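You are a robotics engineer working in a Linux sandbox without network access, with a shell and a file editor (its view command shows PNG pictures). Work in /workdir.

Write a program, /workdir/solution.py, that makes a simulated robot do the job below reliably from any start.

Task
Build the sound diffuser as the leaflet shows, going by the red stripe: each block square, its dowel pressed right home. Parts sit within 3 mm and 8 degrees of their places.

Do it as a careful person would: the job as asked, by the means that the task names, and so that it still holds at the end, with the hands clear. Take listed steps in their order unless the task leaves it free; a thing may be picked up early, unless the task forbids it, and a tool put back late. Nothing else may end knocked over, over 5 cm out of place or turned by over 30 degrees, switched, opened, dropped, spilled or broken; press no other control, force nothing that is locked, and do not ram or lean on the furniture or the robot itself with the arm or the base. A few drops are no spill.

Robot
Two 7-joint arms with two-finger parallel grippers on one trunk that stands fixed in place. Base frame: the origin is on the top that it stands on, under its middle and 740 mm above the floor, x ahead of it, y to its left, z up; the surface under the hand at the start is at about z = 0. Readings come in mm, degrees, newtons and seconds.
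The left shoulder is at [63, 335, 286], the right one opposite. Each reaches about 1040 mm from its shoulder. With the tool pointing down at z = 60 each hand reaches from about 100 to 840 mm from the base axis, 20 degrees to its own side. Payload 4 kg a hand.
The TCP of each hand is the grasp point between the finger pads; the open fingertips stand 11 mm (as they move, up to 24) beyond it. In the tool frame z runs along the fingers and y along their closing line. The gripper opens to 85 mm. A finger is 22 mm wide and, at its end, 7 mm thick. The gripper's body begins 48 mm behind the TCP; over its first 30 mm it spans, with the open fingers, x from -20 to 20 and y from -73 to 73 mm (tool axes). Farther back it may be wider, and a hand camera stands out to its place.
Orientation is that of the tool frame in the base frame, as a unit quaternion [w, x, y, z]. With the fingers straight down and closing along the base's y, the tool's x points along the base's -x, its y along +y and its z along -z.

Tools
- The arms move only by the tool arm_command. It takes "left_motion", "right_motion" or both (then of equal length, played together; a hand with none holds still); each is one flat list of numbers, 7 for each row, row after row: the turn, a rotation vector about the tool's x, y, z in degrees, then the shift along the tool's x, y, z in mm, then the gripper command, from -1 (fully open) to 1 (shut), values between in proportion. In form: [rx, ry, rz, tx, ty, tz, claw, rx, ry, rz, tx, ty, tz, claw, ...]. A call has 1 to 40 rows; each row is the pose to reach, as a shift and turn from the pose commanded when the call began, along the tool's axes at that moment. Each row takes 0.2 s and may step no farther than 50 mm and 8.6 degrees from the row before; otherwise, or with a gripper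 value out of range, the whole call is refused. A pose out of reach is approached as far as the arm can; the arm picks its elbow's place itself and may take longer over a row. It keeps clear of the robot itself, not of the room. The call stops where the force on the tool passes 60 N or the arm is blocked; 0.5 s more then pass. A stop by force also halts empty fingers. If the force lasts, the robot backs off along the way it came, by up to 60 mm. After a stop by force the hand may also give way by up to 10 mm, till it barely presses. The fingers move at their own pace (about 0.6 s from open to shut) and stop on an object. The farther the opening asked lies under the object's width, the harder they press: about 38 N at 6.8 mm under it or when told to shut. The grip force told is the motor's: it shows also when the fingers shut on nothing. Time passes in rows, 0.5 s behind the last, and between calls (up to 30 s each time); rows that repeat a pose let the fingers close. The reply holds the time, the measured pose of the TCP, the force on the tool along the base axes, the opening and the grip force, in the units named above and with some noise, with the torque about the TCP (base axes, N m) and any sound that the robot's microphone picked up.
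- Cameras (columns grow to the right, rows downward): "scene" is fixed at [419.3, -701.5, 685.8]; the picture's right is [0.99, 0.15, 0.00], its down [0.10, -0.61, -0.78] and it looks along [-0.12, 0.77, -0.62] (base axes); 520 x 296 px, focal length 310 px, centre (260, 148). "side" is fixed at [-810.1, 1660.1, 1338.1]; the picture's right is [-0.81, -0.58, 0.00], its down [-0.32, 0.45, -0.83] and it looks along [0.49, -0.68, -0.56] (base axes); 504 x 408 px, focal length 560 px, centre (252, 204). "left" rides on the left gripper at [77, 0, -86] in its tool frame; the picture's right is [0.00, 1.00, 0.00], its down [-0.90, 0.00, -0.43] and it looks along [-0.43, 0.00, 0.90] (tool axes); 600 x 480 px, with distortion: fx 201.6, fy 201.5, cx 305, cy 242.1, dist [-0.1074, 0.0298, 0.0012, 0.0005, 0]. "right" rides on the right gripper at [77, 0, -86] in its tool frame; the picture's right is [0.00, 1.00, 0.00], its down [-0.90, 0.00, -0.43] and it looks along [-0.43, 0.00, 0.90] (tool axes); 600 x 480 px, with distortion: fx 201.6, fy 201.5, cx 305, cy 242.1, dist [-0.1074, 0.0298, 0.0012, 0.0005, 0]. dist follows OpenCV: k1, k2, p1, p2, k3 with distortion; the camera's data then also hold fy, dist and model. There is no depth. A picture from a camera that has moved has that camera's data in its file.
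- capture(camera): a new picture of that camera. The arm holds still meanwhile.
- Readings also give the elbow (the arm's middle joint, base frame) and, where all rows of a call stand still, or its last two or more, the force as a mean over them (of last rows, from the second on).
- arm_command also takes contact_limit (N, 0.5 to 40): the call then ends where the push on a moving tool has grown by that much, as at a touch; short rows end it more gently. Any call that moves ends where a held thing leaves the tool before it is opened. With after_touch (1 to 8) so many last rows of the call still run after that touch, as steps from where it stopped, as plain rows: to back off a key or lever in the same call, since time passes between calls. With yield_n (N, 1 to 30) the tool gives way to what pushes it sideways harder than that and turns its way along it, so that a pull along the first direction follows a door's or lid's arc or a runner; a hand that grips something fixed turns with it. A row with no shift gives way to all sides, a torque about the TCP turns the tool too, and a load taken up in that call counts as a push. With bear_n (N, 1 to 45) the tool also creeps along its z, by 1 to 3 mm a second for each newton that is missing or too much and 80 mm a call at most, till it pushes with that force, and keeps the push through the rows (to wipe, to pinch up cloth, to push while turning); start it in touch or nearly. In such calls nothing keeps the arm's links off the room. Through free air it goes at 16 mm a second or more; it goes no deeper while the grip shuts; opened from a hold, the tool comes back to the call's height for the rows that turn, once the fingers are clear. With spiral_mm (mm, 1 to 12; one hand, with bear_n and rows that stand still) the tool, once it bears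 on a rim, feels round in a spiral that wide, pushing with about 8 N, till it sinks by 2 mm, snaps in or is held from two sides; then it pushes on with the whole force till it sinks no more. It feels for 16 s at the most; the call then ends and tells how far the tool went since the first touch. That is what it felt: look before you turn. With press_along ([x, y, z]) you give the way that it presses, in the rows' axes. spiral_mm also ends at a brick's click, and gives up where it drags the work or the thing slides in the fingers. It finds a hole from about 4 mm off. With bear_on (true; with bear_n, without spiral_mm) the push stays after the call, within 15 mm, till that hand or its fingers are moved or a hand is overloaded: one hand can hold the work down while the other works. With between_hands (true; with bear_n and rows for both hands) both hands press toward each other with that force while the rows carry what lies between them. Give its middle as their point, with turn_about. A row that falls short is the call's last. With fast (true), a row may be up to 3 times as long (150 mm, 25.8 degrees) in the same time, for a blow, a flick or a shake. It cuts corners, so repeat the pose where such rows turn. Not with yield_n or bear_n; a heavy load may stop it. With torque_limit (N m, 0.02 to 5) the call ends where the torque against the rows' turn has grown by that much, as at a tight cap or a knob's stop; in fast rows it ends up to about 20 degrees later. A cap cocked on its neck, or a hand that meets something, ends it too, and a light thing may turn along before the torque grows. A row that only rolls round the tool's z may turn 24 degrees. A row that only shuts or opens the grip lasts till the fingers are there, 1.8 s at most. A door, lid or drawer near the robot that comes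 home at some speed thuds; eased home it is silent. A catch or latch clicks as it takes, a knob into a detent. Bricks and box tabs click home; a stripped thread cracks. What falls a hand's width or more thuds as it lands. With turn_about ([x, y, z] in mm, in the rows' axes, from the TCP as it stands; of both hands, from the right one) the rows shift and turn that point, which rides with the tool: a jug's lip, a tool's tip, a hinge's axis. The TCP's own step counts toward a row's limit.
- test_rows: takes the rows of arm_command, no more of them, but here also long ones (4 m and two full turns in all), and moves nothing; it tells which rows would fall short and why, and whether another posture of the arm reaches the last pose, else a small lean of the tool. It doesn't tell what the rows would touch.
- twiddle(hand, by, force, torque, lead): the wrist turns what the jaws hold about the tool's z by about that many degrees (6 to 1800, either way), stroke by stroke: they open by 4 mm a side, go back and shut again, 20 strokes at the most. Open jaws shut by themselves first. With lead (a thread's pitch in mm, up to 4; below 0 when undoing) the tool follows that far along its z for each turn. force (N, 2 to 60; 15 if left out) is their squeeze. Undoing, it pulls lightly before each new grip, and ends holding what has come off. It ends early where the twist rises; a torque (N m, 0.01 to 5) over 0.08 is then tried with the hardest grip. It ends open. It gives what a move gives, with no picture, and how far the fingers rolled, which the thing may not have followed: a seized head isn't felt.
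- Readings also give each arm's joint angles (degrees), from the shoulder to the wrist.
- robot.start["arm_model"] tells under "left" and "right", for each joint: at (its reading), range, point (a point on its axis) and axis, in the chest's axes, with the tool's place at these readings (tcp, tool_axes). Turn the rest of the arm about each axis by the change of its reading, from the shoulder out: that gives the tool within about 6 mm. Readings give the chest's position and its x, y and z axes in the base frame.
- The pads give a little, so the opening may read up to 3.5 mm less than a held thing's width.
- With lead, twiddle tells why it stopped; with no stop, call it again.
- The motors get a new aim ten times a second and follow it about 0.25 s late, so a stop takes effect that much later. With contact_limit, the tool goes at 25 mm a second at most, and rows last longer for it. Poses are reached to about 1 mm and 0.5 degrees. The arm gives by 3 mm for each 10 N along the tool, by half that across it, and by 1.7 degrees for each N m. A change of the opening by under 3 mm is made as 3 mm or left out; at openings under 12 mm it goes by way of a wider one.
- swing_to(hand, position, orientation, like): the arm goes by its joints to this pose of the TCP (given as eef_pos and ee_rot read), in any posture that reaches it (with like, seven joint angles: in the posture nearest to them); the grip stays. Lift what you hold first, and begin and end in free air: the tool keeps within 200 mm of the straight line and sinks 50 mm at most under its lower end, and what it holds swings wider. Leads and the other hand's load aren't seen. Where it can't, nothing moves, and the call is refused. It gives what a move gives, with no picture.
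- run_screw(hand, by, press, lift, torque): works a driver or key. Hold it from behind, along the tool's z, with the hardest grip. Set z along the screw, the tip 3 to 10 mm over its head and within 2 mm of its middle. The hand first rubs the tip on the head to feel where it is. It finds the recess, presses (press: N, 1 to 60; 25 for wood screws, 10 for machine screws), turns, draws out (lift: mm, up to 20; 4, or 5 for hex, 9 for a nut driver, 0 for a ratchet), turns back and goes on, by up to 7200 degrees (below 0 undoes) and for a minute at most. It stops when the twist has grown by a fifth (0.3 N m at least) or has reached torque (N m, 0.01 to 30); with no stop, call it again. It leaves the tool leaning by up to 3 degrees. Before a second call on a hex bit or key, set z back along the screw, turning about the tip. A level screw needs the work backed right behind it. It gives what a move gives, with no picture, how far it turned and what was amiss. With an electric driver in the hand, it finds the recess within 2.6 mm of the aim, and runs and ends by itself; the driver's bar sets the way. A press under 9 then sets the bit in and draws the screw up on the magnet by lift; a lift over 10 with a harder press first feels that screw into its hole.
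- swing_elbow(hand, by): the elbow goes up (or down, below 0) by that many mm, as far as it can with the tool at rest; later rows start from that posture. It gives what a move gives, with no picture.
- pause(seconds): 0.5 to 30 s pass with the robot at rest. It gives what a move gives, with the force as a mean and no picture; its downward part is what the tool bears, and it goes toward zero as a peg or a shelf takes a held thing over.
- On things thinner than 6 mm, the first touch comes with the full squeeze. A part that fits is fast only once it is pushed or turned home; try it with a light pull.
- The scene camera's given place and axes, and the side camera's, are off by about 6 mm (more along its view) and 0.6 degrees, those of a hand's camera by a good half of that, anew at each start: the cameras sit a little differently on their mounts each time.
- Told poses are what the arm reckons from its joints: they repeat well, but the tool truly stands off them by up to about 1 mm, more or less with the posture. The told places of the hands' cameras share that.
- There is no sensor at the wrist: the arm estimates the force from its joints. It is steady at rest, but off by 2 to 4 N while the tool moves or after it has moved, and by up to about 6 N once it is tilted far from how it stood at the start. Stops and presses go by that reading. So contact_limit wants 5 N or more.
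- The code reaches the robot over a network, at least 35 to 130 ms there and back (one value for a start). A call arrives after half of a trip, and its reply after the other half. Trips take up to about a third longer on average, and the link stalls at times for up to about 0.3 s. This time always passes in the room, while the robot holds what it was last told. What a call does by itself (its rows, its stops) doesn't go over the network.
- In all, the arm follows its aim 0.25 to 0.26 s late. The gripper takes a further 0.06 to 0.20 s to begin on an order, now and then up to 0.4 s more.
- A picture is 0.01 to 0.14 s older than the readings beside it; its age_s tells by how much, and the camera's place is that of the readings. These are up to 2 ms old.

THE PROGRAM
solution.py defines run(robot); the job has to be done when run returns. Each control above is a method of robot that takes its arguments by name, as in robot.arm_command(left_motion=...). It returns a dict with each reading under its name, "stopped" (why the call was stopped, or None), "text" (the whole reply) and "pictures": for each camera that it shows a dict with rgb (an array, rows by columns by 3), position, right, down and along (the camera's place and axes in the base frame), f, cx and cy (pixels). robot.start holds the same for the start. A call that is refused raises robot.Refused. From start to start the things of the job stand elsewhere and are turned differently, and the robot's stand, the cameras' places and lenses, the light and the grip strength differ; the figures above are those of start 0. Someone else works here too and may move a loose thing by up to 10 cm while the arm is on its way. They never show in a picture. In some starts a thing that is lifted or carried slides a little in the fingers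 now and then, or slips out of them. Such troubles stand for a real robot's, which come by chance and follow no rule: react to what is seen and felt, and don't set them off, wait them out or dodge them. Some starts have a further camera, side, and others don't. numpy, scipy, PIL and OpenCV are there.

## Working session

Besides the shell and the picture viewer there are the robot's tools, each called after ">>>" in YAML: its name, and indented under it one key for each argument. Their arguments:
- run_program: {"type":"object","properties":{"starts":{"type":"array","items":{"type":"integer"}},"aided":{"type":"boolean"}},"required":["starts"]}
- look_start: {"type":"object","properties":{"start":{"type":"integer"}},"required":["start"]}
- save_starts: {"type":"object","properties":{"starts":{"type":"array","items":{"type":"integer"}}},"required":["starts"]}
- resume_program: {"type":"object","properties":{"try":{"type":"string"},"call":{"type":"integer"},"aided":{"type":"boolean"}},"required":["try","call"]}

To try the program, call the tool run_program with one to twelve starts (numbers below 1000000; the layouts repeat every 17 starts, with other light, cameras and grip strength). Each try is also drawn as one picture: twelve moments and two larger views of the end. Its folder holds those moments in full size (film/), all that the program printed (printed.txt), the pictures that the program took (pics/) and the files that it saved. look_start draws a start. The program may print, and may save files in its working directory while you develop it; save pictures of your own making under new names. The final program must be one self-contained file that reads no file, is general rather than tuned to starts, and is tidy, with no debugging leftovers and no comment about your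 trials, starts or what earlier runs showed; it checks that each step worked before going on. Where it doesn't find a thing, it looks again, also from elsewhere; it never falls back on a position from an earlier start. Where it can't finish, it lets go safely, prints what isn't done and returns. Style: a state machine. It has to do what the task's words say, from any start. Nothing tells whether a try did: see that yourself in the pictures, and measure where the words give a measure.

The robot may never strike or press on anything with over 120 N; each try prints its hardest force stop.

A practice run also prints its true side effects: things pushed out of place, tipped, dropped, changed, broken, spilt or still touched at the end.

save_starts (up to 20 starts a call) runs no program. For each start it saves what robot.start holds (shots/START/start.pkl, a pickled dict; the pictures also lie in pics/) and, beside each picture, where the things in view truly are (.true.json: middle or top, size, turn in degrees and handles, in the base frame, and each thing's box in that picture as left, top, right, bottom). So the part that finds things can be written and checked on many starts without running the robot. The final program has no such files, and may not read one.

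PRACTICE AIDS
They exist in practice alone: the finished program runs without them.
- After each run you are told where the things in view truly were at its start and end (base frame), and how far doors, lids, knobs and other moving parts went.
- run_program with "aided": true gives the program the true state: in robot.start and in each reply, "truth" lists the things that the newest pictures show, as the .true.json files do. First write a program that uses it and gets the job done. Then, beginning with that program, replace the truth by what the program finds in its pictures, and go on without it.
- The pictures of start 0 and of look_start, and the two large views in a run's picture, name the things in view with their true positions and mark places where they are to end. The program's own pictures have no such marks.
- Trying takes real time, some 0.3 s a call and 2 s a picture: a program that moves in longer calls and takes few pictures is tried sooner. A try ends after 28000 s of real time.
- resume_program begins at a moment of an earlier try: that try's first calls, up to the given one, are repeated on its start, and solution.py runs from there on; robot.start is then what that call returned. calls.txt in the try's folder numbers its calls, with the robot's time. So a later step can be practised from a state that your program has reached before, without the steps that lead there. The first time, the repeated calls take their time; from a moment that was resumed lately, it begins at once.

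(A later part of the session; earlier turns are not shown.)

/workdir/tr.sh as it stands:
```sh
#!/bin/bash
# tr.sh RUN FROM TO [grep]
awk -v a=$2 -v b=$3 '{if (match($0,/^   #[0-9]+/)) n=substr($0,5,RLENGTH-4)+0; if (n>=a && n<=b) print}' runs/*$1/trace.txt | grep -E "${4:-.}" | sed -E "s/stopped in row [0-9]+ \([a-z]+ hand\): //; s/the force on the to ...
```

```bash
cd /workdir && cat src/a_head.py src/b_geometry.py src/c_arm.py src/g_space.py src/h_motion.py
```

```text
"""Builds the sound diffuser: ten dowelled blocks go into a drilled backing, shortest first.

The hand cameras find the backing, the leaflet and every block in whatever way it lies. A planner
picks a hand and a grip with which the block can be both lifted and set upright into its hole; a
block that allows no such grip is first laid down elsewhere. `Builder` is the state machine.

Units are mm, degrees and newtons. A pose is a 4 x 4 matrix in the base frame unless it says
otherwise, and most helpers take whole stacks of them.
"""
import itertools
from contextlib import suppress
from dataclasses import dataclass, field, replace
from enum import Enum, auto
from functools import partial

import cv2
import numpy as np
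from scipy import ndimage
from scipy.optimize import least_squares
from scipy.sparse.csgraph import dijkstra
from scipy.spatial.transform import Rotation

# ---------------------------------------------------------------------------------- the kit

HEIGHT = {"short": 30.0, "medium": 60.0, "long": 90.0, "tall": 120.0}  # in the leaflet's order
WIDTH = 40.0
EDGE_RADIUS = 1.1
DOWEL_LENGTH = 13.0
DOWEL_RADIUS = 4.0

# The leaflet's view from above, with the red stripe below the last row.
LEAFLET_PLAN = ((None, "long", "tall", "short"),
                ("medium", "short", "medium", "long"),
                ("short", "tall", "long", None))
PLAN = {(column, 2 - row): kind for row, kinds in enumerate(LEAFLET_PLAN)
        for column, kind in enumerate(kinds) if kind}

# The backing's frame lies in the middle of its top face, with the stripe toward -y.
PITCH = 42.0
HOLES = {cell: np.array([(cell[0] - 1.5) * PITCH, (cell[1] - 1) * PITCH, 0.0]) for cell in PLAN}
BACKING_HALF = np.array([104.0, 87.0, 10.0])
STRIPE_Y, STRIPE_HALF = -77.0, (50.0, 6.0)
BOARD_TOP = 20.0  # of the backing and of the racks

# The leaflet's frame lies on the table under the middle of its lower edge, with y to its back.
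LEAFLET_HALF_WIDTH, LEAFLET_SLOPE, LEAFLET_LEAN, LEAFLET_DEPTH = 210.0, 306.0, 30.0, 196.0
UNSEEN_HEIGHT = 270.0  # until the table has been seen, the leaflet's top may be anywhere


class Hindered(Exception):
    """A step could not be done as planned."""


class NoWay(Hindered):
    """No clear way was found, so nothing has moved."""


# ---------------------------------------------------------------------------------- geometry

CORNERS = np.array(list(itertools.product((-1.0, 1.0), repeat=3)))
LATTICE = np.array(list(itertools.product((-1.0, 0.0, 1.0), repeat=3)))
UP = np.array([0.0, 0.0, 1.0])
DOWN = np.diag([-1.0, 1.0, -1.0, 1.0])  # the tool pointing down, its camera toward the robot


def shift(x=0.0, y=0.0, z=0.0):
    offset = np.stack(np.broadcast_arrays(x, y, z), -1)
    pose = np.tile(np.eye(4), offset.shape[:-1] + (1, 1))
    pose[..., :3, 3] = offset
    return pose


def turn(axis, angle):
    angle = np.radians(angle)
    i, j = {"x": (1, 2), "y": (2, 0), "z": (0, 1)}[axis]
    pose = np.tile(np.eye(4), np.shape(angle) + (1, 1))
    pose[..., i, i] = pose[..., j, j] = np.cos(angle)
    pose[..., j, i] = np.sin(angle)
    pose[..., i, j] = -np.sin(angle)
    return pose


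def frame(position, axes):
    pose = shift(*position)
    pose[:3, :3] = Rotation.from_matrix(np.transpose(axes)).as_matrix()
    return pose


def from_vector(vector):
    """The pose of a shift (first three numbers) and a rotation vector (last three)."""
    vector = np.array(vector, float)
    pose = shift(*np.moveaxis(vector[..., :3], -1, 0))
    turns = Rotation.from_rotvec(vector[..., 3:].reshape(-1, 3), degrees=True).as_matrix()
    pose[..., :3, :3] = turns.reshape(vector.shape[:-1] + (3, 3))
    return pose


def to_vector(pose):
    return np.r_[pose[:3, 3], Rotation.from_matrix(pose[:3, :3]).as_rotvec(degrees=True)]


def inverse(pose):
    return np.linalg.inv(pose)


def place_of(pose):
    return pose[..., :3, 3]


def yaw_of(pose):
    return np.degrees(np.arctan2(pose[..., 1, 0], pose[..., 0, 0]))


def apply(pose, points):
    return points @ np.swapaxes(pose[..., :3, :3], -1, -2) + pose[..., None, :3, 3]


def length(vectors):
    return np.sqrt((np.asarray(vectors) ** 2).sum(-1))


def unit(vectors):
    return vectors / np.maximum(length(vectors), 1e-9)[..., None]


def line_between(start, end, step_mm, step_degrees=8.0):
    """Poses along the straight way from start (left out) to end."""
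    change = to_vector(inverse(start) @ end)
    count = int(max(length(change[:3]) / step_mm, length(change[3:]) / step_degrees)) + 1
    return start @ from_vector(np.arange(1, count + 1)[:, None] / count * change)


@dataclass
class Boxes:
    poses: np.ndarray = field(default_factory=lambda: np.zeros((0, 4, 4)))
    halves: np.ndarray = field(default_factory=lambda: np.zeros((0, 3)))

    @classmethod
    def spanning(cls, *spans):
        """Boxes from their (x0, x1, y0, y1, z0, z1)."""
        spans = np.array(spans, float).reshape(-1, 3, 2)
        return cls(shift(*spans.mean(-1).T), np.ptp(spans, axis=-1) / 2)

    def __add__(self, other):
        return Boxes(np.concatenate([self.poses, other.poses]),
                     np.concatenate([self.halves, other.halves]))

    def __getitem__(self, chosen):
        return Boxes(self.poses[chosen], self.halves[chosen])

    def at(self, pose):
        return Boxes(pose @ self.poses, self.halves)

    def grown(self, margin):
        return Boxes(self.poses, self.halves + margin)

    def corners(self):
        return apply(self.poses, CORNERS * self.halves[:, None])

    def distances(self, points):
        """From each box (rows) to each point (columns); zero inside."""
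        outside = np.abs(apply(inverse(self.poses), points)) - self.halves[:, None]
        return length(np.maximum(outside, 0.0))

    def gap_to(self, other):
        a, b = np.indices((len(self.poses), len(other.poses))).reshape(2, -1)
        return box_gaps(self.poses[a], self.halves[a], other.poses[b], other.halves[b]).min()

    def hide(self, eye, points):
        return self.crossings(eye, points).any(0)

    def crossings(self, eye, points):
        """Whether each box (rows) lies between the eye and each point (columns)."""
        into = inverse(self.poses)
        start = apply(into, eye[None])
        ray = apply(into, points) - start
        ray[np.abs(ray) < 1e-9] = 1e-9
        low, high = (-self.halves[:, None] - start) / ray, (self.halves[:, None] - start) / ray
        enters, leaves = np.minimum(low, high).max(-1), np.maximum(low, high).min(-1)
        return (enters < leaves) & (enters < 1.0) & (leaves > 0.0)


def box_gaps(poses_a, halves_a, poses_b, halves_b):
    """The widest gap along a separating axis, for pairs of boxes; below zero they overlap."""
    axes = np.swapaxes(poses_a[:, :3, :3], 1, 2)
    rot = axes @ poses_b[:, :3, :3]
    offset = axes @ (place_of(poses_b) - place_of(poses_a))[..., None]
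    size, a, b = np.abs(rot), halves_a[:, :, None], halves_b[:, None, :]
    faces_a = np.abs(offset[..., 0]) - halves_a - (size * b).sum(2)
    faces_b = np.abs((rot * offset).sum(1)) - halves_b - (size * a).sum(1)
    j, k = [1, 2, 0], [2, 0, 1]
    edges = (np.abs(offset[:, k] * rot[:, j] - offset[:, j] * rot[:, k])
             - a[:, j] * size[:, k] - a[:, k] * size[:, j]
             - b[..., j] * size[..., k] - b[..., k] * size[..., j])
    edges = np.where(size < 0.999, edges / np.sqrt(np.maximum(1 - rot ** 2, 1e-6)), -np.inf)
    return np.maximum(np.maximum(faces_a, faces_b).max(1), edges.max((1, 2)))


# ---------------------------------------------------------------------------------- the robot

FULL_OPENING = 85.0
FINGER_HALF_WIDTH, PAD_LENGTH = 11.0, 38.0
PALM = Boxes.spanning((-20, 20, -43, 43, -96, -48))
WRIST = Boxes.spanning((-38, 38, -38, 38, -260, -96), (-54, -20, -18, 18, -120, -80),
                       (36, 98, -23, 23, -124, -78), (30, 74, -46, 46, -172, -140))
LINK_RADIUS, UPPER_ARM_BALLS = 55.0, 7
MAST = (Boxes.spanning((-55, 55, -55, 55, 0, 55), (-95, 82, -28, 28, 55, 115))
        + Boxes.spanning((-18, 18, -18, 18, 0, 900)).at(shift(8, 0, 110) @ turn("y", -13)))


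def fingertip(opening):
    """How far the fingertips stand beyond the TCP: they swing forward as they shut."""
    return -32.4 + np.sqrt(57.15 ** 2 - (opening / 2 - 5.4) ** 2)


def fingers(opening):
    """Both fingers, in the tool's frame."""
    pad, tip, side = opening / 2, fingertip(opening), FINGER_HALF_WIDTH
    spans = []
    for s in (-1, 1):
        spans += [(-side, side, s * pad, s * (pad + 7), tip - 6, tip),
                  (-side, side, s * pad, s * (pad + 13), tip - PAD_LENGTH, tip - 5),
                  (-15, 15, s * (pad + 1), s * (pad + 31), tip - 54, tip - PAD_LENGTH),
                  (-20, 20, s * (pad + 1), s * (58 + 0.38 * pad), -92, tip - 52)]
    return Boxes.spanning(*spans)


def hand_shape(opening):
    """The hand and its camera, with some room to spare around all but the fingertips."""
    return fingers(opening).grown(np.array(2 * [0, 0, 1, 3])[:, None]) + (PALM + WRIST).grown(6.0)


class Kinematics:
    """One arm: shoulder, elbow and wrist, with roll and pitch joints taking turns."""

    ELBOW_ROLLS = np.array([0.0, 35.0, -35.0, 70.0, -70.0])
    LIMIT_MARGIN = np.array([8.0, 8.0, 8.0, 2.0, 6.0, 3.0, 6.0])

    def __init__(self, model, chest):
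        self.limits = np.array(model["range"], float)
        self.points = apply(chest, np.array(model["point"], float))
        self.axes = unit(np.array(model["axis"], float) @ chest[:3, :3].T)
        self.tool = chest @ frame(model["tcp"], model["tool_axes"])
        tool, points, axes = self.chain(-np.array([model["at"]], float))
        self.tool, self.points, self.axes = tool[0], points[0], axes[0]  # at zero angles
        self.signs = np.sign(self.axes.sum(1))
        self.shoulder = np.r_[self.points[0, :2], self.points[1, 2]]
        self.upper_arm, self.forearm = np.diff(self.points[[1, 3, 5], 2])
        self.wrist_length = self.tool[2, 3] - self.points[5, 2]
        height = self.shoulder[2] + LINK_RADIUS
        self.column = Boxes(shift(*self.shoulder[:2], height / 2) @ turn("z", np.arange(0, 180, 45)),
                            np.tile([47, 20, height / 2], (4, 1)))

    def chain(self, joints):
        """The tool's pose and the joints' points and axes, for rows of joint angles."""
        pose = np.tile(np.eye(4), (len(joints), 1, 1))
        points, axes = [], []
        for point, axis, angles in zip(self.points, self.axes, joints.T):
            points.append(pose[:, :3, :3] @ point + place_of(pose))
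            axes.append(pose[:, :3, :3] @ axis)
            about = from_vector(angles[:, None] * np.r_[0, 0, 0, axis])
            pose = pose @ shift(*point) @ about @ shift(*-point)
        return pose @ self.tool, np.stack(points, 1), np.stack(axes, 1)

    def follow(self, joints, goals, steps=3):
        """Joint angles for nearby poses by the least joint motion, as the arm follows rows."""
        for _ in range(steps):
            tool, points, axes = self.chain(joints)
            moves = np.concatenate([np.cross(axes, place_of(tool)[:, None] - points) / 1e3, axes], 2)
            twist = Rotation.from_matrix(goals[:, :3, :3] @ np.swapaxes(tool[:, :3, :3], 1, 2))
            error = np.c_[(place_of(goals) - place_of(tool)) / 1e3, twist.as_rotvec()]
            normal = np.swapaxes(moves, 1, 2) @ moves + 1e-5 * np.eye(6)
            joints = joints + np.degrees(moves @ np.linalg.solve(normal, error[..., None]))[..., 0]
        return joints

    def rough_postures(self, goals):
        """Several postures for each pose, leaving out the small offsets between the links."""
        wrist = place_of(goals) - self.wrist_length * goals[:, :3, 2] - self.shoulder
        x, y, z = wrist.T[..., None]
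        roll = np.radians(self.ELBOW_ROLLS) + 0 * x
        bend = ((x * x + y * y + z * z - self.upper_arm ** 2 - self.forearm ** 2)
                / (2 * self.upper_arm * self.forearm))
        elbow = np.arccos(np.clip(bend, -1, 1)) + 0 * roll
        out, along = self.forearm * np.sin(elbow), self.upper_arm + self.forearm * np.cos(elbow)
        ahead, aside = out * np.cos(roll), out * np.sin(roll)
        reach_squared = x * x + y * y - aside ** 2
        reach = np.sqrt(np.maximum(reach_squared, 0))
        pitch = np.arctan2(reach, z) - np.arctan2(ahead, along)
        arm = np.degrees([np.arctan2(y, x) - np.arctan2(aside, reach), pitch, roll, elbow])
        forearm = turn("z", arm[0]) @ turn("y", arm[1]) @ turn("z", arm[2]) @ turn("y", arm[3])
        rest = (np.swapaxes(forearm, -1, -2)[..., :3, :3]
                @ (goals[:, None, :3, :3] @ self.tool[:3, :3].T))
        postures = []
        for s in (1, -1):
            hand = np.degrees([np.arctan2(s * rest[..., 1, 2], s * rest[..., 0, 2]),
                               s * np.arccos(np.clip(rest[..., 2, 2], -1, 1)),
                               np.arctan2(s * rest[..., 2, 1], -s * rest[..., 2, 0])])
            joints = (np.moveaxis(np.r_[arm, hand], 0, -1) * self.signs + 180) % 360 - 180
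            joints[(np.abs(bend) > 0.96) | (reach_squared < 0)] = np.nan
            postures.append(joints)
        return np.concatenate(postures, 1)

    def room(self, joints):
        """Degrees left to the nearest joint limit, beyond a margin; not a number if out of reach."""
        free = np.minimum(joints - self.limits[:, 0], self.limits[:, 1] - joints)
        return (free - self.LIMIT_MARGIN).min(-1)

    def strain(self, joints):
        """How much a posture is to be avoided: the elbow swung out or a joint near its limit."""
        room = self.room(joints)
        strain = (np.abs(joints[..., 2]) / 40 + np.maximum(12 - room, 0) / 4
                  + np.maximum(35 - joints[..., 3], 0) / 10 + (joints[..., 5] < -20))
        return np.where(room > 0, strain, np.inf)

    def easiest_posture(self, goal):
        postures = self.rough_postures(goal[None])[0]
        return self.follow(postures[[self.strain(postures).argmin()]], goal[None])[0]

    def body(self, joints):
        """The tool's poses and the middles of balls that cover upper arm and forearm."""
        tool, points, _ = self.chain(joints)
        upper = np.linspace(points[:, 1], points[:, 3], UPPER_ARM_BALLS + 1, axis=1)[:, 1:]
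        fore = np.linspace(points[:, 3], points[:, 5], 7, axis=1)[:, 1:]
        return tool, np.concatenate([upper, fore], 1)


# ---------------------------------------------------------------------------------- clear ways

TIGHT_GAP, EASY_GAP, SWING_GAP = 1.5, 7.0, 18.0
BEYOND_TABLE = Boxes.spanning((-400, -200, -900, 900, 0, 1500), (-400, 1200, 850, 900, 0, 1500),
                              (-400, 1200, -900, -850, 0, 1500))


def gap_cost(gaps):
    return np.where(gaps > TIGHT_GAP, np.maximum(EASY_GAP - gaps, 0) / 2, np.inf)


def swing_time(start, end):
    return np.abs(end - start).max(-1) / 20


class Space:
    """One arm among all that it has to keep clear of. A shape is the boxes that ride with the tool."""

    def __init__(self, kinematics, boxes, ground):
        self.kinematics, self.ground = kinematics, ground
        self.near_links = boxes + MAST + BEYOND_TABLE
        self.near_hand = self.near_links + kinematics.column

    def hand_gaps(self, tools, shape):
        poses = (tools[..., None, :, :] @ shape.poses).reshape(-1, 4, 4)
        halves = np.resize(shape.halves, (len(poses), 3))
        points = apply(poses, LATTICE * halves[:, None])
        gaps = np.minimum((points[..., 2] - self.ground[map_cells(points)]).min(1), SWING_GAP + 5)
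        thing, part = np.nonzero(self.near_hand.distances(place_of(poses)) < length(halves) + gaps)
        things = self.near_hand[thing]
        np.minimum.at(gaps, part, box_gaps(poses[part], halves[part], things.poses, things.halves))
        return gaps.reshape(tools.shape[:-2] + (len(shape.poses),)).min(-1)

    def link_gaps(self, tools, balls, shape):
        around = self.near_links.distances(balls.reshape(-1, 3)).min(0).reshape(balls.shape[:2])
        upper_arm = apply(inverse(tools), balls[:, :UPPER_ARM_BALLS])
        own = shape.distances(upper_arm.reshape(-1, 3)).min(0).reshape(upper_arm.shape[:2])
        return np.c_[around, own, balls[..., 2] - BOARD_TOP].min(1) - LINK_RADIUS

    def gaps(self, joints, shape):
        tools, balls = self.kinematics.body(joints)
        return np.minimum(self.hand_gaps(tools, shape), self.link_gaps(tools, balls, shape))

    def strains(self, joints, ways, shape):
        """The strain at each pose of straight ways that are followed from the given postures."""
        strains = []
        for goals in np.swapaxes(ways, 0, 1):
            joints = self.kinematics.follow(joints, goals)
            tools, balls = self.kinematics.body(joints)
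            missed = np.where(length(place_of(tools) - place_of(goals)) < 1, 0, np.inf)
            strains.append(self.kinematics.strain(joints) + missed
                           + gap_cost(self.link_gaps(tools, balls, shape)))
        return np.transpose(strains)

    def postures(self, ways, costs, shape):
        """All postures from which the ways can be followed: the way's index, the joints, the cost."""
        joints = self.kinematics.rough_postures(ways[:, 0])
        way, posture = np.nonzero(np.isfinite(self.kinematics.strain(joints) + costs[:, None]))
        if not len(way):
            return way, np.zeros((0, 7)), np.zeros(0)
        joints = self.kinematics.follow(joints[way, posture], ways[way, 0])
        costs = costs[way] + self.strains(joints, ways[way], shape).max(1)
        return tuple(part[np.isfinite(costs)] for part in (way, joints, costs))

    def can_swing(self, start, end, shape):
        """Whether the joints can go straight there; only close to the ends may it be tight."""
        rough = place_of(self.kinematics.chain(np.linspace(start, end, 9))[0])
        if (length(rough - np.linspace(rough[0], rough[-1], 9)).max() > 170
                or rough[:, 2].min() < rough[[0, -1], 2].min() - 35):
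            return False
        count = int(max(length(np.diff(rough, axis=0)).sum() / 15, 5 * swing_time(start, end))) + 3
        joints = np.linspace(start, end, count)
        gaps = self.gaps(joints, shape)
        parts = apply(self.kinematics.chain(joints)[0], place_of(shape.poses))
        needed = [max(gaps[i] - 2, min(gaps[i], TIGHT_GAP) - 0.2)
                  + 0.2 * np.maximum(length(parts - parts[i]).max(1) - 60, 0) for i in (0, -1)]
        return bool((gaps >= np.minimum(np.minimum(*needed), SWING_GAP)).all())

    def waypoints(self, start, end, shape, scattered, rng):
        """Postures in free air: above the direct way, drawn back from its ends, and scattered."""
        kinematics = self.kinematics
        direct = np.linspace(start, end, 5)
        tools = kinematics.chain(direct)[0]
        seeds = [direct] * 3 + [direct[[0, -1]]] * 2
        goals = ([shift(z=rise) @ tools for rise in (60, 130, 220)]
                 + [tools[[0, -1]] @ shift(z=-back) for back in (60, 140)])
        joints = kinematics.follow(np.concatenate(seeds), np.concatenate(goals), 5)
        joints = np.r_[joints, rng.choice(joints, scattered) + rng.normal(0, 20, (scattered, 7))]
        tools = kinematics.chain(joints)[0]
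        return joints[(kinematics.room(joints) > 0) & (self.gaps(joints, shape) >= SWING_GAP)
                      & (tools[:, 2, 3] < 520) & (tools[:, 2, 2] < 0.1)]

    def route(self, start, end, shape, rng):
        """The postures to swing through, the last being the end; None if there is no clear way."""
        for scattered in (0, 30, 80):
            nodes = np.r_[[start, end], self.waypoints(start, end, shape, scattered, rng)]
            places = place_of(self.kinematics.chain(nodes)[0])
            costs = 1 + swing_time(nodes[:, None], nodes) + length(places[:, None] - places) / 200
            proven = set()
            while True:
                after = dijkstra(costs, indices=1, return_predecessors=True)[1]
                if after[0] < 0:
                    break
                stops = [0]
                while stops[-1] != 1:
                    stops.append(after[stops[-1]])
                for a, b in zip(stops, stops[1:]):
                    if (a, b) not in proven and not self.can_swing(nodes[a], nodes[b], shape):
                        costs[a, b] = costs[b, a] = np.inf
                        break
                    proven.add((a, b))
                else:
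                    return nodes[stops[1:]]
        return None


# ---------------------------------------------------------------------------------- moving

ROW_SECONDS = 0.2
TOUCH_FORCE = 8.0
GIVE = 0.35  # mm that the hand yields for each newton
REST = (280, 520, 330, 70)  # where an idle hand waits: x, y, z and yaw, counted outward


class Link:
    """The connection to the robot, with its newest readings."""

    def __init__(self, robot):
        self.robot, self.readings = robot, robot.start

    def call(self, control, **arguments):
        try:
            reply = getattr(self.robot, control)(**arguments)
        except self.robot.Refused as refusal:
            raise Hindered(f"{control} was refused: {refusal}") from refusal
        if "left_eef_pos" in reply:
            self.readings = reply
        return reply


class Arm:
    def __init__(self, link, side):
        self.link, self.side, self.outward = link, side, 1 if side == "left" else -1
        start = link.readings
        chest = frame(start["chest position"], start["chest axes"])
        self.kinematics = Kinematics(start["arm_model"][side], chest)
        self.mount = Mount()
        self.claw = -1.0
        self.idle_force = self.reading("wrist_force")
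        self.held = None  # the block between the fingers
        self.grip = None  # the tool's pose in that block's frame
        self.rest = self.kinematics.easiest_posture(self.own_side(*REST))

    def own_side(self, x, y, z, yaw):
        """A pose with the tool pointing down; y and yaw count outward."""
        return shift(x, self.outward * y, z) @ turn("z", self.outward * yaw) @ DOWN

    def reading(self, name):
        return np.array(self.link.readings[f"{self.side}_{name}"], float)

    @property
    def joints(self):
        return self.reading("joint angles")

    @property
    def opening(self):
        return float(np.clip(self.reading("opening"), 0, FULL_OPENING))

    @property
    def pose(self):
        axes = Rotation.from_quat(np.roll(self.reading("ee_rot"), -1)).as_matrix().T
        return frame(self.reading("eef_pos"), axes)

    @property
    def load(self):
        return Block(self.held.kind, inverse(self.grip)).boxes if self.held else Boxes()

    @property
    def shape(self):
        return hand_shape(self.opening) + self.load

    def is_at(self, joints, near=5.0):
        """Whether the arm has about this posture, with the tool within so many mm of its place."""
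        off = to_vector(inverse(self.pose) @ self.kinematics.chain(joints[None])[0][0])
        return (length(off[:3]) < near and length(off[3:]) < near / 2
                and np.abs(self.joints - joints).max() < 25)

    def holds(self, width):
        return self.claw == 1 and width - 5 < self.opening < width + 3

    def take(self, block):
        """Notes a block as held, in the one of its frames whose y is the fingers' closing line."""
        grips = QUARTER_TURNS @ inverse(block.pose) @ self.pose
        grip = grips[grips[:, 1, 1].argmax()]
        lean = np.degrees(np.arctan2(-grip[0, 2], -grip[2, 2]))
        self.held, self.grip = block, shift(grip[0, 3], 0, grip[2, 3]) @ turn("y", lean) @ DOWN

    def check_load(self):
        if self.held and not self.holds(WIDTH):
            kind, self.held = self.held.kind, None
            raise Hindered(f"the {kind} block has slipped out of the fingers")

    def boxes(self, joints):
        """The whole arm in a posture."""
        tool, balls = self.kinematics.body(joints[None])
        links = Boxes(shift(*balls[0].T), np.full(balls[0].shape, 0.9 * LINK_RADIUS))
        return self.shape.at(tool[0]) + links + self.kinematics.column

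    def play(self, rows, **options):
        motion = [float(n) for row in rows for n in (*np.roll(to_vector(row), 3), self.claw)]
        return self.link.call("arm_command", **{f"{self.side}_motion": motion}, **options)

    def glide(self, *goals, speed, **options):
        """Goes straight from pose to pose, at about so many mm a second."""
        stops = inverse(self.pose) @ np.array([self.pose, *goals])
        step = max(speed * ROW_SECONDS, length(np.diff(place_of(stops), axis=0)).sum() / 24)
        rows = [row for leg in zip(stops, stops[1:]) for row in line_between(*leg, step)]
        return self.play([*rows, stops[-1]], **options)

    def feel(self, *goals, speed=25.0, force=TOUCH_FORCE):
        """Goes through the poses unless it touches something; tells whether it got there."""
        return not self.glide(*goals, speed=speed, contact_limit=force)["stopped"]

    def bear_down(self, force, seconds, **options):
        """Pushes straight down for a while; tells whether something snapped home."""
        reply = self.play(round(seconds / ROW_SECONDS) * [np.eye(4)], bear_n=force,
                          press_along=(-self.pose[2, :3]).tolist(), **options)
        return "snap" in str(reply.get("heard"))

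    def ease_off(self):
        """Takes back a push by as much as the arm has given under it."""
        excess = self.reading("wrist_force")[2] - self.idle_force[2]
        if excess > 5:
            self.glide(shift(z=GIVE * excess) @ self.pose, speed=25)

    def set_opening(self, opening):
        claw = 1 - 2 * opening / FULL_OPENING
        if claw != self.claw:
            self.claw = claw
            self.play(3 * [np.eye(4)])

    def swing(self, joints):
        goal = self.kinematics.chain(joints[None])[0][0]
        quaternion = np.roll(Rotation.from_matrix(goal[:3, :3]).as_quat(), 1)
        reply = self.link.call("swing_to", hand=self.side, position=place_of(goal).tolist(),
                               orientation=quaternion.tolist(), like=joints.tolist())
        if length(place_of(self.pose) - place_of(goal)) > 8:
            raise Hindered(f"the {self.side} arm fell short: {reply['stopped']}")

    def look(self, screens):
        self.link.call("pause", seconds=0.5)
        self.idle_force = self.reading("wrist_force")
        picture = self.link.call("capture", camera=self.side)["pictures"][self.side]
        return View(picture, self.mount, fingers(self.opening) + PALM, screens + self.kinematics.column)
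```

```bash
cd /workdir && cat src/i_plan.py; tail -n 15 runs/011_start16/printed.txt; ls runs/011_start16; tail -n 5 runs/011_start16/calls.txt | cut -c1-300
```

```text
# ---------------------------------------------------------------------------------- grips

QUARTER_TURNS = turn("z", np.arange(0, 360, 90))
PAD_MIDDLE = 12.0  # behind the fingertip


@dataclass
class Grips:
    """Poses of the tool in a block's frame, and the width that the fingers close on."""
    poses: np.ndarray
    costs: np.ndarray
    width: float = WIDTH


def body_grips(holds, offsets=(0, 5, 10, 15, 20)):
    """Grips across a block for each (lean from its axis, height of the pads' middle, cost).

    The offsets move the pads toward the hand, which keeps them off what the block lies on.
    """
    poses, costs = [], []
    for lean, height, cost in holds:
        for side, offset in itertools.product((1, -1), offsets) if lean % 180 else [(1, 0)]:
            poses.append(shift(side * offset, 0, height) @ turn("y", side * lean) @ DOWN
                         @ shift(z=PAD_MIDDLE - fingertip(WIDTH)))
            costs.append(cost + (offset / 9) ** 2)
    return Grips((QUARTER_TURNS[:, None] @ np.array(poses)).reshape(-1, 4, 4), np.tile(costs, 4))


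def seating_hold(kind, lean, depth=24):
    """The fingers reach only so deep, as a block's neighbours are at least 30 mm lower."""
    sine, cosine = np.sin(np.radians(lean)), np.cos(np.radians(lean))
    return (lean, HEIGHT[kind] / 2 - depth + FINGER_HALF_WIDTH * sine + PAD_MIDDLE * cosine,
            (24 - depth) / 4 + 0.6 * (lean / 30) ** 2)


def seating_grips(kind):
    return body_grips([seating_hold(kind, lean, depth)
                       for lean in range(0, 91, 15) for depth in (24, 18)])


def shifting_grips(kind):
    heights = (HEIGHT[kind] / 2 - 10) * np.linspace(-1, 1, 3 if HEIGHT[kind] < 90 else 5)
    return body_grips([(lean, height, abs(height) / 30 + abs(lean - 90) / 60)
                       for lean in range(0, 181, 15) for height in heights])


def dowel_grips(kind):
    width = 2 * DOWEL_RADIUS
    poses = [turn("z", roll) @ shift(side * (lean - 135) / 7, 0, -HEIGHT[kind] / 2 - 2.5)
             @ turn("y", side * lean) @ DOWN @ shift(-side * FINGER_HALF_WIDTH, 0, -fingertip(width))
             for roll in range(0, 360, 15) for lean in range(90, 151, 15) for side in (1, -1)]
    return Grips(np.array(poses), np.zeros(len(poses)), width)


def lean_cost(tools):
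    lean = np.degrees(np.arccos(np.clip(-tools[..., 2, 2], -1, 1)))
    return np.where(lean < 80, 1.2 * (lean / 45) ** 2, np.inf)


# ---------------------------------------------------------------------------------- planning

STAND_OFF, LIFT, TUG_LENGTH = 70.0, 35.0, 45.0
APPROACH_PLAY, RELEASE_PLAY = np.array([22.0, 10.0]), 12.0  # openings beyond the gripped width
WAY_LEFT = np.array([1, 0.7, 0.4, 0.15, 0])  # the points at which a straight way is checked


@dataclass
class Goals:
    """Straight ways by which a block may reach a goal, and for each the cell, if it is a seat."""
    ways: np.ndarray
    costs: np.ndarray
    cells: list

    @classmethod
    def from_above(cls, poses, costs, cells, height):
        poses = (np.reshape(poses, (-1, 1, 4, 4)) @ QUARTER_TURNS).reshape(-1, 1, 4, 4)
        return cls(shift(z=height * WAY_LEFT) @ poses, np.repeat(costs, 4),
                   [cell for cell in cells for _ in QUARTER_TURNS])


@dataclass
class Placing:
    joints: np.ndarray  # where the straight way begins
    goal: np.ndarray
    cell: tuple


@dataclass
class Job:
    """One block's move, and the grips and goals from which it was chosen."""
    arm: Arm
    block: Block
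    grips: Grips
    goals: Goals
    cost: float
    grip: np.ndarray
    opening: float
    joints: np.ndarray  # at the stand-off
    placing: Placing


def cheapest(jobs):
    return min(filter(None, jobs), key=lambda job: job.cost, default=None)


class Planner:
    def __init__(self, table, arms):
        self.table, self.arms = table, arms
        self.setbacks = []  # poses of the tool at which something went wrong

    def other(self, arm):
        return self.arms[arm is self.arms[0]]

    def space(self, arm, without=(), other_at_rest=True):
        other = self.other(arm)
        boxes = self.table.boxes(without) + other.boxes(other.rest if other_at_rest else other.joints)
        return Space(arm.kinematics, boxes, self.table.ground)

    def setback_cost(self, tools):
        return sum(3.0 * ((length(place_of(tools) - place_of(pose)) < 25)
                          & ((tools[:, :3, :3] * pose[:3, :3]).sum((1, 2)) > 2.95))
                   for pose in self.setbacks)

    def picks(self, arm, block, tools, costs, width):
        """Ways to grip at these poses: the pose's index, the joints, the cost and the opening."""
        space, around, shut = self.space(arm), self.space(arm, [block]), hand_shape(width)
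        costs = costs + lean_cost(tools) + self.setback_cost(tools)
        usable = np.flatnonzero(np.isfinite(costs))
        approach = tools[usable, None] @ shift(z=-STAND_OFF * WAY_LEFT)
        lift = shift(z=LIFT * np.array([0, 0.5, 1])) @ tools[usable, None]
        by_play = np.array([gap_cost(space.hand_gaps(approach, hand_shape(width + play)).min(1))
                            for play in APPROACH_PLAY])
        costs = costs[usable] + by_play.min(0) + gap_cost(around.hand_gaps(lift, shut).min(1)) / 2
        ways = np.concatenate([approach[:, [0, -1]], lift[:, -1:]], 1)
        way, joints, costs = space.postures(ways, costs, shut)
        return usable[way], joints, costs, width + APPROACH_PLAY[by_play.argmin(0)[way]]

    def placings(self, arm, block, grips, goals, width):
        """Ways to take a block to a goal: the grip's index, the goal's, the joints and the cost."""
        space, shut = self.space(arm, [block]), hand_shape(width)
        ways = (goals.ways @ grips[:, None, None]).reshape((-1,) + goals.ways.shape[1:])
        costs = (np.tile(goals.costs, len(grips)) + lean_cost(ways[:, -1]) / 4
                 + self.setback_cost(ways[:, -1]))
        usable = np.flatnonzero(np.isfinite(costs))
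        gaps = np.minimum(space.hand_gaps(ways[usable], hand_shape(width + RELEASE_PLAY)).min(1),
                          space.hand_gaps(ways[usable, -1], shut))
        way, joints, costs = space.postures(ways[usable, ::2], costs[usable] + gap_cost(gaps), shut)
        return *np.divmod(usable[way], max(len(goals.cells), 1)), joints, costs

    def placing(self, arm, goals):
        """The best way to set down what the arm holds, or None."""
        _, goal, joints, costs = self.placings(arm, arm.held, arm.grip[None], goals, WIDTH)
        if not len(costs):
            return None
        best = np.argmin(costs + swing_time(arm.joints, joints) / 3)
        return Placing(joints[best], goals.ways[goal[best], -1], goals.cells[goal[best]])

    def job(self, arm, block, grips, goals):
        """The best way for an arm to pick a block and bring it to one of the goals, or None."""
        if not goals.cells or self.lying_on(block):
            return None
        grip, joints, costs, openings = self.picks(arm, block, block.pose @ grips.poses,
                                                   grips.costs, grips.width)
        travel, other = swing_time(arm.joints, joints), self.other(arm)
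        costs = costs + (travel + swing_time(other.joints, other.rest)) / 8 + np.minimum(travel, 1.0)
        ranked = np.array(list(dict.fromkeys(grip[np.argsort(costs)])))
        best = None
        for batch in (ranked[i:i + 12] for i in range(0, len(ranked), 12)):
            if best and best.cost < costs[grip == batch[0]].min() + goals.costs.min() + 1:
                break
            held, goal, ends, end_costs = self.placings(arm, block, grips.poses[batch], goals,
                                                        grips.width)
            totals = costs[:, None] + end_costs + swing_time(joints[:, None], ends) / 5
            totals[grip[:, None] != batch[held]] = np.inf
            if totals.size:
                i, j = np.unravel_index(totals.argmin(), totals.shape)
                placing = Placing(ends[j], goals.ways[goal[j], -1], goals.cells[goal[j]])
                best = cheapest([best, Job(arm, block, grips, goals, totals[i, j], grips.poses[grip[i]],
                                           openings[i], joints[i], placing)])
        return best

    def best_job(self, block, grips, goals):
        return cheapest(self.job(arm, block, grips, goals) for arm in self.arms)

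    def loose_near(self, boxes, gap, apart_from):
        """The loose blocks that come closer than the gap to any of the boxes."""
        return [block for block in self.table.loose
                if block is not apart_from and block.boxes.gap_to(boxes) < gap]

    def lying_on(self, block):
        raised = block.body.grown(-4.0).at(shift(z=20))
        return [other for other in self.loose_near(raised, 0.0, block)
                if other.pose[2, 3] > block.pose[2, 3] + 10]

    def in_the_way(self, cell, block):
        """The loose blocks that lie where this one would go down into a cell."""
        side = WIDTH / 2
        shaft = Boxes.spanning((-side, side, -side, side, 0, 200)).at(shift(*HOLES[cell]))
        return self.loose_near(shaft.at(self.table.backing), 3.0, block)

    def ease(self, block, poses, grips):
        """What it would cost to pick the block if it lay at each of the poses."""
        table = replace(self.table, loose=[other for other in self.table.loose if other is not block])
        tools = (poses[:, None] @ grips.poses).reshape(-1, 4, 4)
        ease = np.full(len(poses), 30.0)
        for arm in self.arms:
            tool, _, costs, _ = Planner(table, self.arms).picks(
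                arm, block, tools, np.tile(grips.costs, len(poses)), grips.width)
            np.minimum.at(ease, tool // len(grips.poses), costs)
        return ease

    def seats(self, block, cells):
        cells = [cell for cell in cells if not self.in_the_way(cell, block)]
        highest = max([HEIGHT[PLAN[cell]] for cell in self.table.filled], default=10.0)
        return Goals.from_above([seat(self.table.backing, cell) for cell in cells],
                                np.zeros(len(cells)), cells, highest + DOWEL_LENGTH + SWING_GAP + 4)

    def resting_places(self, block, slant=0.0, away_from=None):
        """Bare places for a block: lying, ready to be seated, or on its top, ready to be laid."""
        lying = shift(z=WIDTH / 2) @ turn("z", np.arange(0, 360, 30)) @ turn("y", 90)
        on_top = shift(z=block.half[2]) @ turn("z", np.arange(0, 90, 30)) @ turn("y", 180)
        shape = Block(block.kind, np.eye(4)).boxes
        space = self.space(self.arms[0], [block])

        def best(attitudes, next_hold, count):
            poses = (shift(*self.table.spots.T)[:, None] @ attitudes).reshape(-1, 4, 4)
            room = space.hand_gaps(shift(z=14) @ poses, shape.grown(10.0))
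            under = self.table.ground[map_cells(apply(poses, CORNERS * block.half))]
            poses = poses[(room > 2) & (np.ptp(under, axis=1) == 0)]
            if away_from is not None:
                poses = poses[length(place_of(poses) - away_from) > 170]
            costs = (self.ease(block, poses, body_grips([next_hold], [5]))
                     + length(place_of(poses) - place_of(block.pose)) / 400)
            order = np.argsort(costs)[:count]
            return poses[order], costs[order]

        poses, costs = best(lying, seating_hold(block.kind, 45), 24)
        rise = -shape.at(turn("y", 90 - slant)).corners()[..., 2].min() - WIDTH / 2
        others, other_costs = best(on_top, (135, -5, 12.0), 6)
        return Goals.from_above(np.r_[shift(z=rise) @ poses @ turn("y", -slant), others],
                                np.r_[costs, other_costs], (len(poses) + len(others)) * [None], 50.0)

    def tugs(self, block):
        """Ways along the table by which a block can be drawn out of a tight corner."""
        directions = turn("z", np.arange(0, 360, 15))[:, :3, 0]
        slides = TUG_LENGTH * directions[:, None] * (1 - WAY_LEFT)[:, None]
        ways = shift(*np.moveaxis(slides, -1, 0)) @ block.pose
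        core = Block(block.kind, np.eye(4)).body.grown(-5.0)
        gaps = self.space(self.arms[0], [block]).hand_gaps(ways, core)
        ways = ways[gaps.min(1) > np.minimum(gaps[:, 0], 4.0) - 1]
        to_spots = length(place_of(ways[:, -1:]) - self.table.spots).min(1, initial=500)
        costs = self.ease(block, ways[:, -1], shifting_grips(block.kind)) + to_spots / 100
        best = np.argsort(costs)[:4]
        return Goals(ways[best], costs[best], len(best) * [None])

    def next_seating(self, kind):
        """The easiest job out of the best way to share a kind's open cells among its blocks."""
        blocks, cells, grips = self.table.loose_of(kind), self.table.open_cells(kind), seating_grips(kind)
        jobs = {(block, cell): self.best_job(block, grips, self.seats(block, [cell]))
                for block in blocks for cell in cells}
        shares = [[jobs[pair] for pair in zip(blocks, order) if jobs[pair]]
                  for order in itertools.permutations(cells)]
        return cheapest(min(shares, key=lambda share: (-len(share), sum(job.cost for job in share))))

    def next_shifting(self, kind):
        """A job that moves a block elsewhere, for when none of the kind can be seated as it lies."""
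        blocks, cells = self.table.loose_of(kind), self.table.open_cells(kind)
        shifts = [(other, place_of(self.table.backing)) for cell in cells
                  for other in self.in_the_way(cell, None)]
        shifts += [(other, place_of(block.pose)) for block in blocks for other in self.lying_on(block)]
        shifts += [(block, None) for block in blocks]
        crowded = blocks + seated_blocks(self.table.backing, cells)
        shifts += [(other, place_of(block.pose)) for gap in (20, 70, 160) for block in crowded
                   for other in self.loose_near(block.body, gap, block)]
        for block, away_from in sorted(shifts, key=lambda shifted: shifted[0].times_shifted // 3):
            places = self.resting_places(block, away_from=away_from)
            job = (self.best_job(block, shifting_grips(block.kind), places)
                   or self.best_job(block, dowel_grips(block.kind), self.tugs(block)))
            if job:
                return job
        return None

    def reach(self, arm, ways, costs, shape, without=()):
        """The cheapest of some straight ways of the tool: its cost, its index and the joints."""
        space = self.space(arm, without)
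        costs = costs + gap_cost(space.hand_gaps(ways, shape).min(1)) + self.setback_cost(ways[:, -1])
        way, joints, costs = space.postures(ways, costs, shape)
        costs = costs + swing_time(arm.joints, joints) / 4
        return min(zip(costs, way, joints), key=lambda found: found[0], default=(np.inf, None, None))

    def way_out(self, arm):
        """The pose in free air to which the tool can draw straight up or, if empty, straight back."""
        space, steps = self.space(arm, other_at_rest=False), np.arange(0.0, 160.0, 12.0)
        ways = np.array([shift(z=steps) @ arm.pose, arm.pose @ shift(z=-steps)][:1 if arm.held else 2])
        gaps = space.hand_gaps(ways, arm.shape)
        strains = space.strains(np.tile(arm.joints, (len(ways), 1)), ways, arm.shape)
        faults = np.cumsum((gaps < min(gaps[0, 0], TIGHT_GAP) - 1) | np.isinf(strains), 1)
        merit = np.minimum(gaps, SWING_GAP + 2) - steps / 25 - 50 * faults - 500 * (steps < LIFT)
        return ways.reshape(-1, 4, 4)[merit.argmax()]


calls.txt
film
film.png
log.pkl
pics
printed.txt
solution.py
trace.txt
207 421.0 s arm_command
208 422.8 s arm_command
209 425.6 s arm_command
210 426.6 s pause
211 426.7 s capture
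```

```bash
cd /workdir && cat runs/011_start16/printed.txt | tail -n 20; ./tr.sh 011_start16 180 215 ; cat dev_tail.py | head -80
```

```text
 #180 r <8 [311.7, -107.9, 123.9] F[-1.3, -1.3, 1.3] o40.0 err[-0.4 -0.4 -0.4] 0.12
 #181 r {'bear_n': 10.0} [312.5, -107.1, 114.4] F[0.2, -0.8, 5.8] o40.0 
 rise 8.11
 #182 r {'bear_n': 23.0} [313.4, -107.3, 108.2] F[0.7, -1.0, 23.6] o40.0 snap 
 rise 1.91
 #183 r [313.2, -107.5, 108.2] F[3.7, 1.9, 3.8] o40.0 err[-0.2 -0.2 -8. ] 0.11
 #184 r [313.3, -107.5, 108.1] F[1.5, -0.1, 2.5] o51.9 
 #185 r <15 [312.1, -108.0, 155.1] F[-0.5, -1.1, 0.5] o51.9 err[-1.2 -0.5 -1. ] 0.51
== check t=368 #185
 #187 pic right
 backing 0.97 [(6, 6), (51, 51)] [252.7 -91.8 19.6] -14.59
 seated 0.92 [-0.3 -0.1 -0.4 0.1 0. 0.3]
== choose t=369 #187
JOB long [373.9 69.6 65.1] axis[-0. -0. 1.] right cost 1.5 phi 0 cam 0.0 lean 0 open 62.0 -> (1, 2)


# ---- development only
import pickle as _pk, time as _time, traceback as _tb, builtins as _bi, copy as _copy
np.set_printoptions(precision=1, suppress=True, linewidth=250)
_LOG, _OUT, _T = [], [], [0.0]
def _f(a): return f"{a:.2f}" if isinstance(a, (float, np.floating)) else str(a)
def note(*a): _OUT.append("      " + " ".join(map(_f, a)))
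def print(*a): _OUT.append("!! " + " ".join(map(str, a))); _bi.print(f"[{len(_LOG)}]", *a)
_call = Link.call
def _logged(self, control, **k):
    r = _call(self, control, **k)
    _LOG.append((control, k, {a: b for a, b in r.items() if a != "pictures"}))
    side = k.get("hand") or ("left" if "left_motion" in k else "right" if "right_motion" in k else None)
    if "time" in r: _T[0] = r["time"]
    if side:
        extra = {a: b for a, b in k.items() if a in ("contact_limit", "bear_n")}
        off = np.abs(np.array(k["like"]) - r[side + "_joint angles"]).max().round(1) if "like" in k else ""
        _OUT.append(f"   #{len(_LOG)} {control[:5]} {side[0]} {extra or ''} {r[side+'_eef_pos']} F{r[side+'_wrist_force']} o{r[side+'_opening']} {off} {r.get('heard') or ''} {(r['stopped'] or '')[:110]}")
    if control == "capture": _OUT.append(f"   #{len(_LOG)} pic {k['camera']}")
    return r
Link.call = _logged
_glide = Arm.glide
def _g(self, *a, **k):
    r = _glide(self, *a, **k); goal = a[-1]
    _OUT[-1] += f" err{place_of(self.pose) - place_of(goal)} {length(to_vector(inverse(goal) @ self.pose)[3:]):.2f}"
    return r
Arm.glide = _g
_SNAP = {}
_look = Builder.look
def _l(self, arm):
    v = _look(self, arm); t = self.table
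    _SNAP[len(_LOG)] = dict(side=arm.side, state=_STATE[0], mount=arm.mount.error, opening=arm.opening, held=arm.held and arm.held.kind, grip=arm.grip,
        backing=t.backing, leaflet=t.leaflet, filled=list(t.filled), loose=[(b.kind, b.pose) for b in t.loose], joints={a.side: a.joints for a in self.arms},
        block=self.block and (self.block.kind, self.block.pose), ground=t.ground, spots=t.spots, cell=self.placing and self.placing.cell, goal=self.placing and self.placing.goal)
    return v
Builder.look = _l
_STATE = [None]
def _wrap(name):
    f = getattr(Builder, name)
    def g(self):
        _STATE[0] = name; _OUT.append(f"== {name} t={_T[0]:.0f} #{len(_LOG)}")
        s = f(self)
        if name == "choose" and s is State.APPROACH:
            j = self.job; tool = j.block.pose @ j.grip
            _OUT.append(f"JOB {j.block.kind} {place_of(j.block.pose)} axis{j.block.pose[:3,2]} {j.arm.side} cost {j.cost:.1f} phi {np.degrees(np.arccos(np.clip(-j.grip[2,2],-1,1))):.0f} cam {j.grip[2,0]:.1f} lean {np.degrees(np.arccos(np.clip(-tool[2,2],-1,1))):.0f} open {j.opening} -> {j.placing.cell or place_of(j.placing.goal)}")
        if name == "choose": _save()
        if _STOP and _STOP(self, name): return State.DONE
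        return s
    setattr(Builder, name, g)
for _s in State:
    if _s is not State.DONE: _wrap(_s.name.lower())
_STOP = lambda b, name: b.setbacks > 5 or _T[0] > 1800
def _save():
    open("trace.txt", "w").write("\n".join(_OUT) + "\n"); _pk.dump((_START[0], _LOG, _SNAP), open("log.pkl", "wb"))
_START = []
def run(robot):
    _START.append({k: v for k, v in robot.start.items() if k != "pictures"})
    try: Builder(robot).build()
    except Exception: print(_tb.format_exc()[-900:])
    finally: _save(); _bi.print("sim time", _T[0], "calls", len(_LOG))
```

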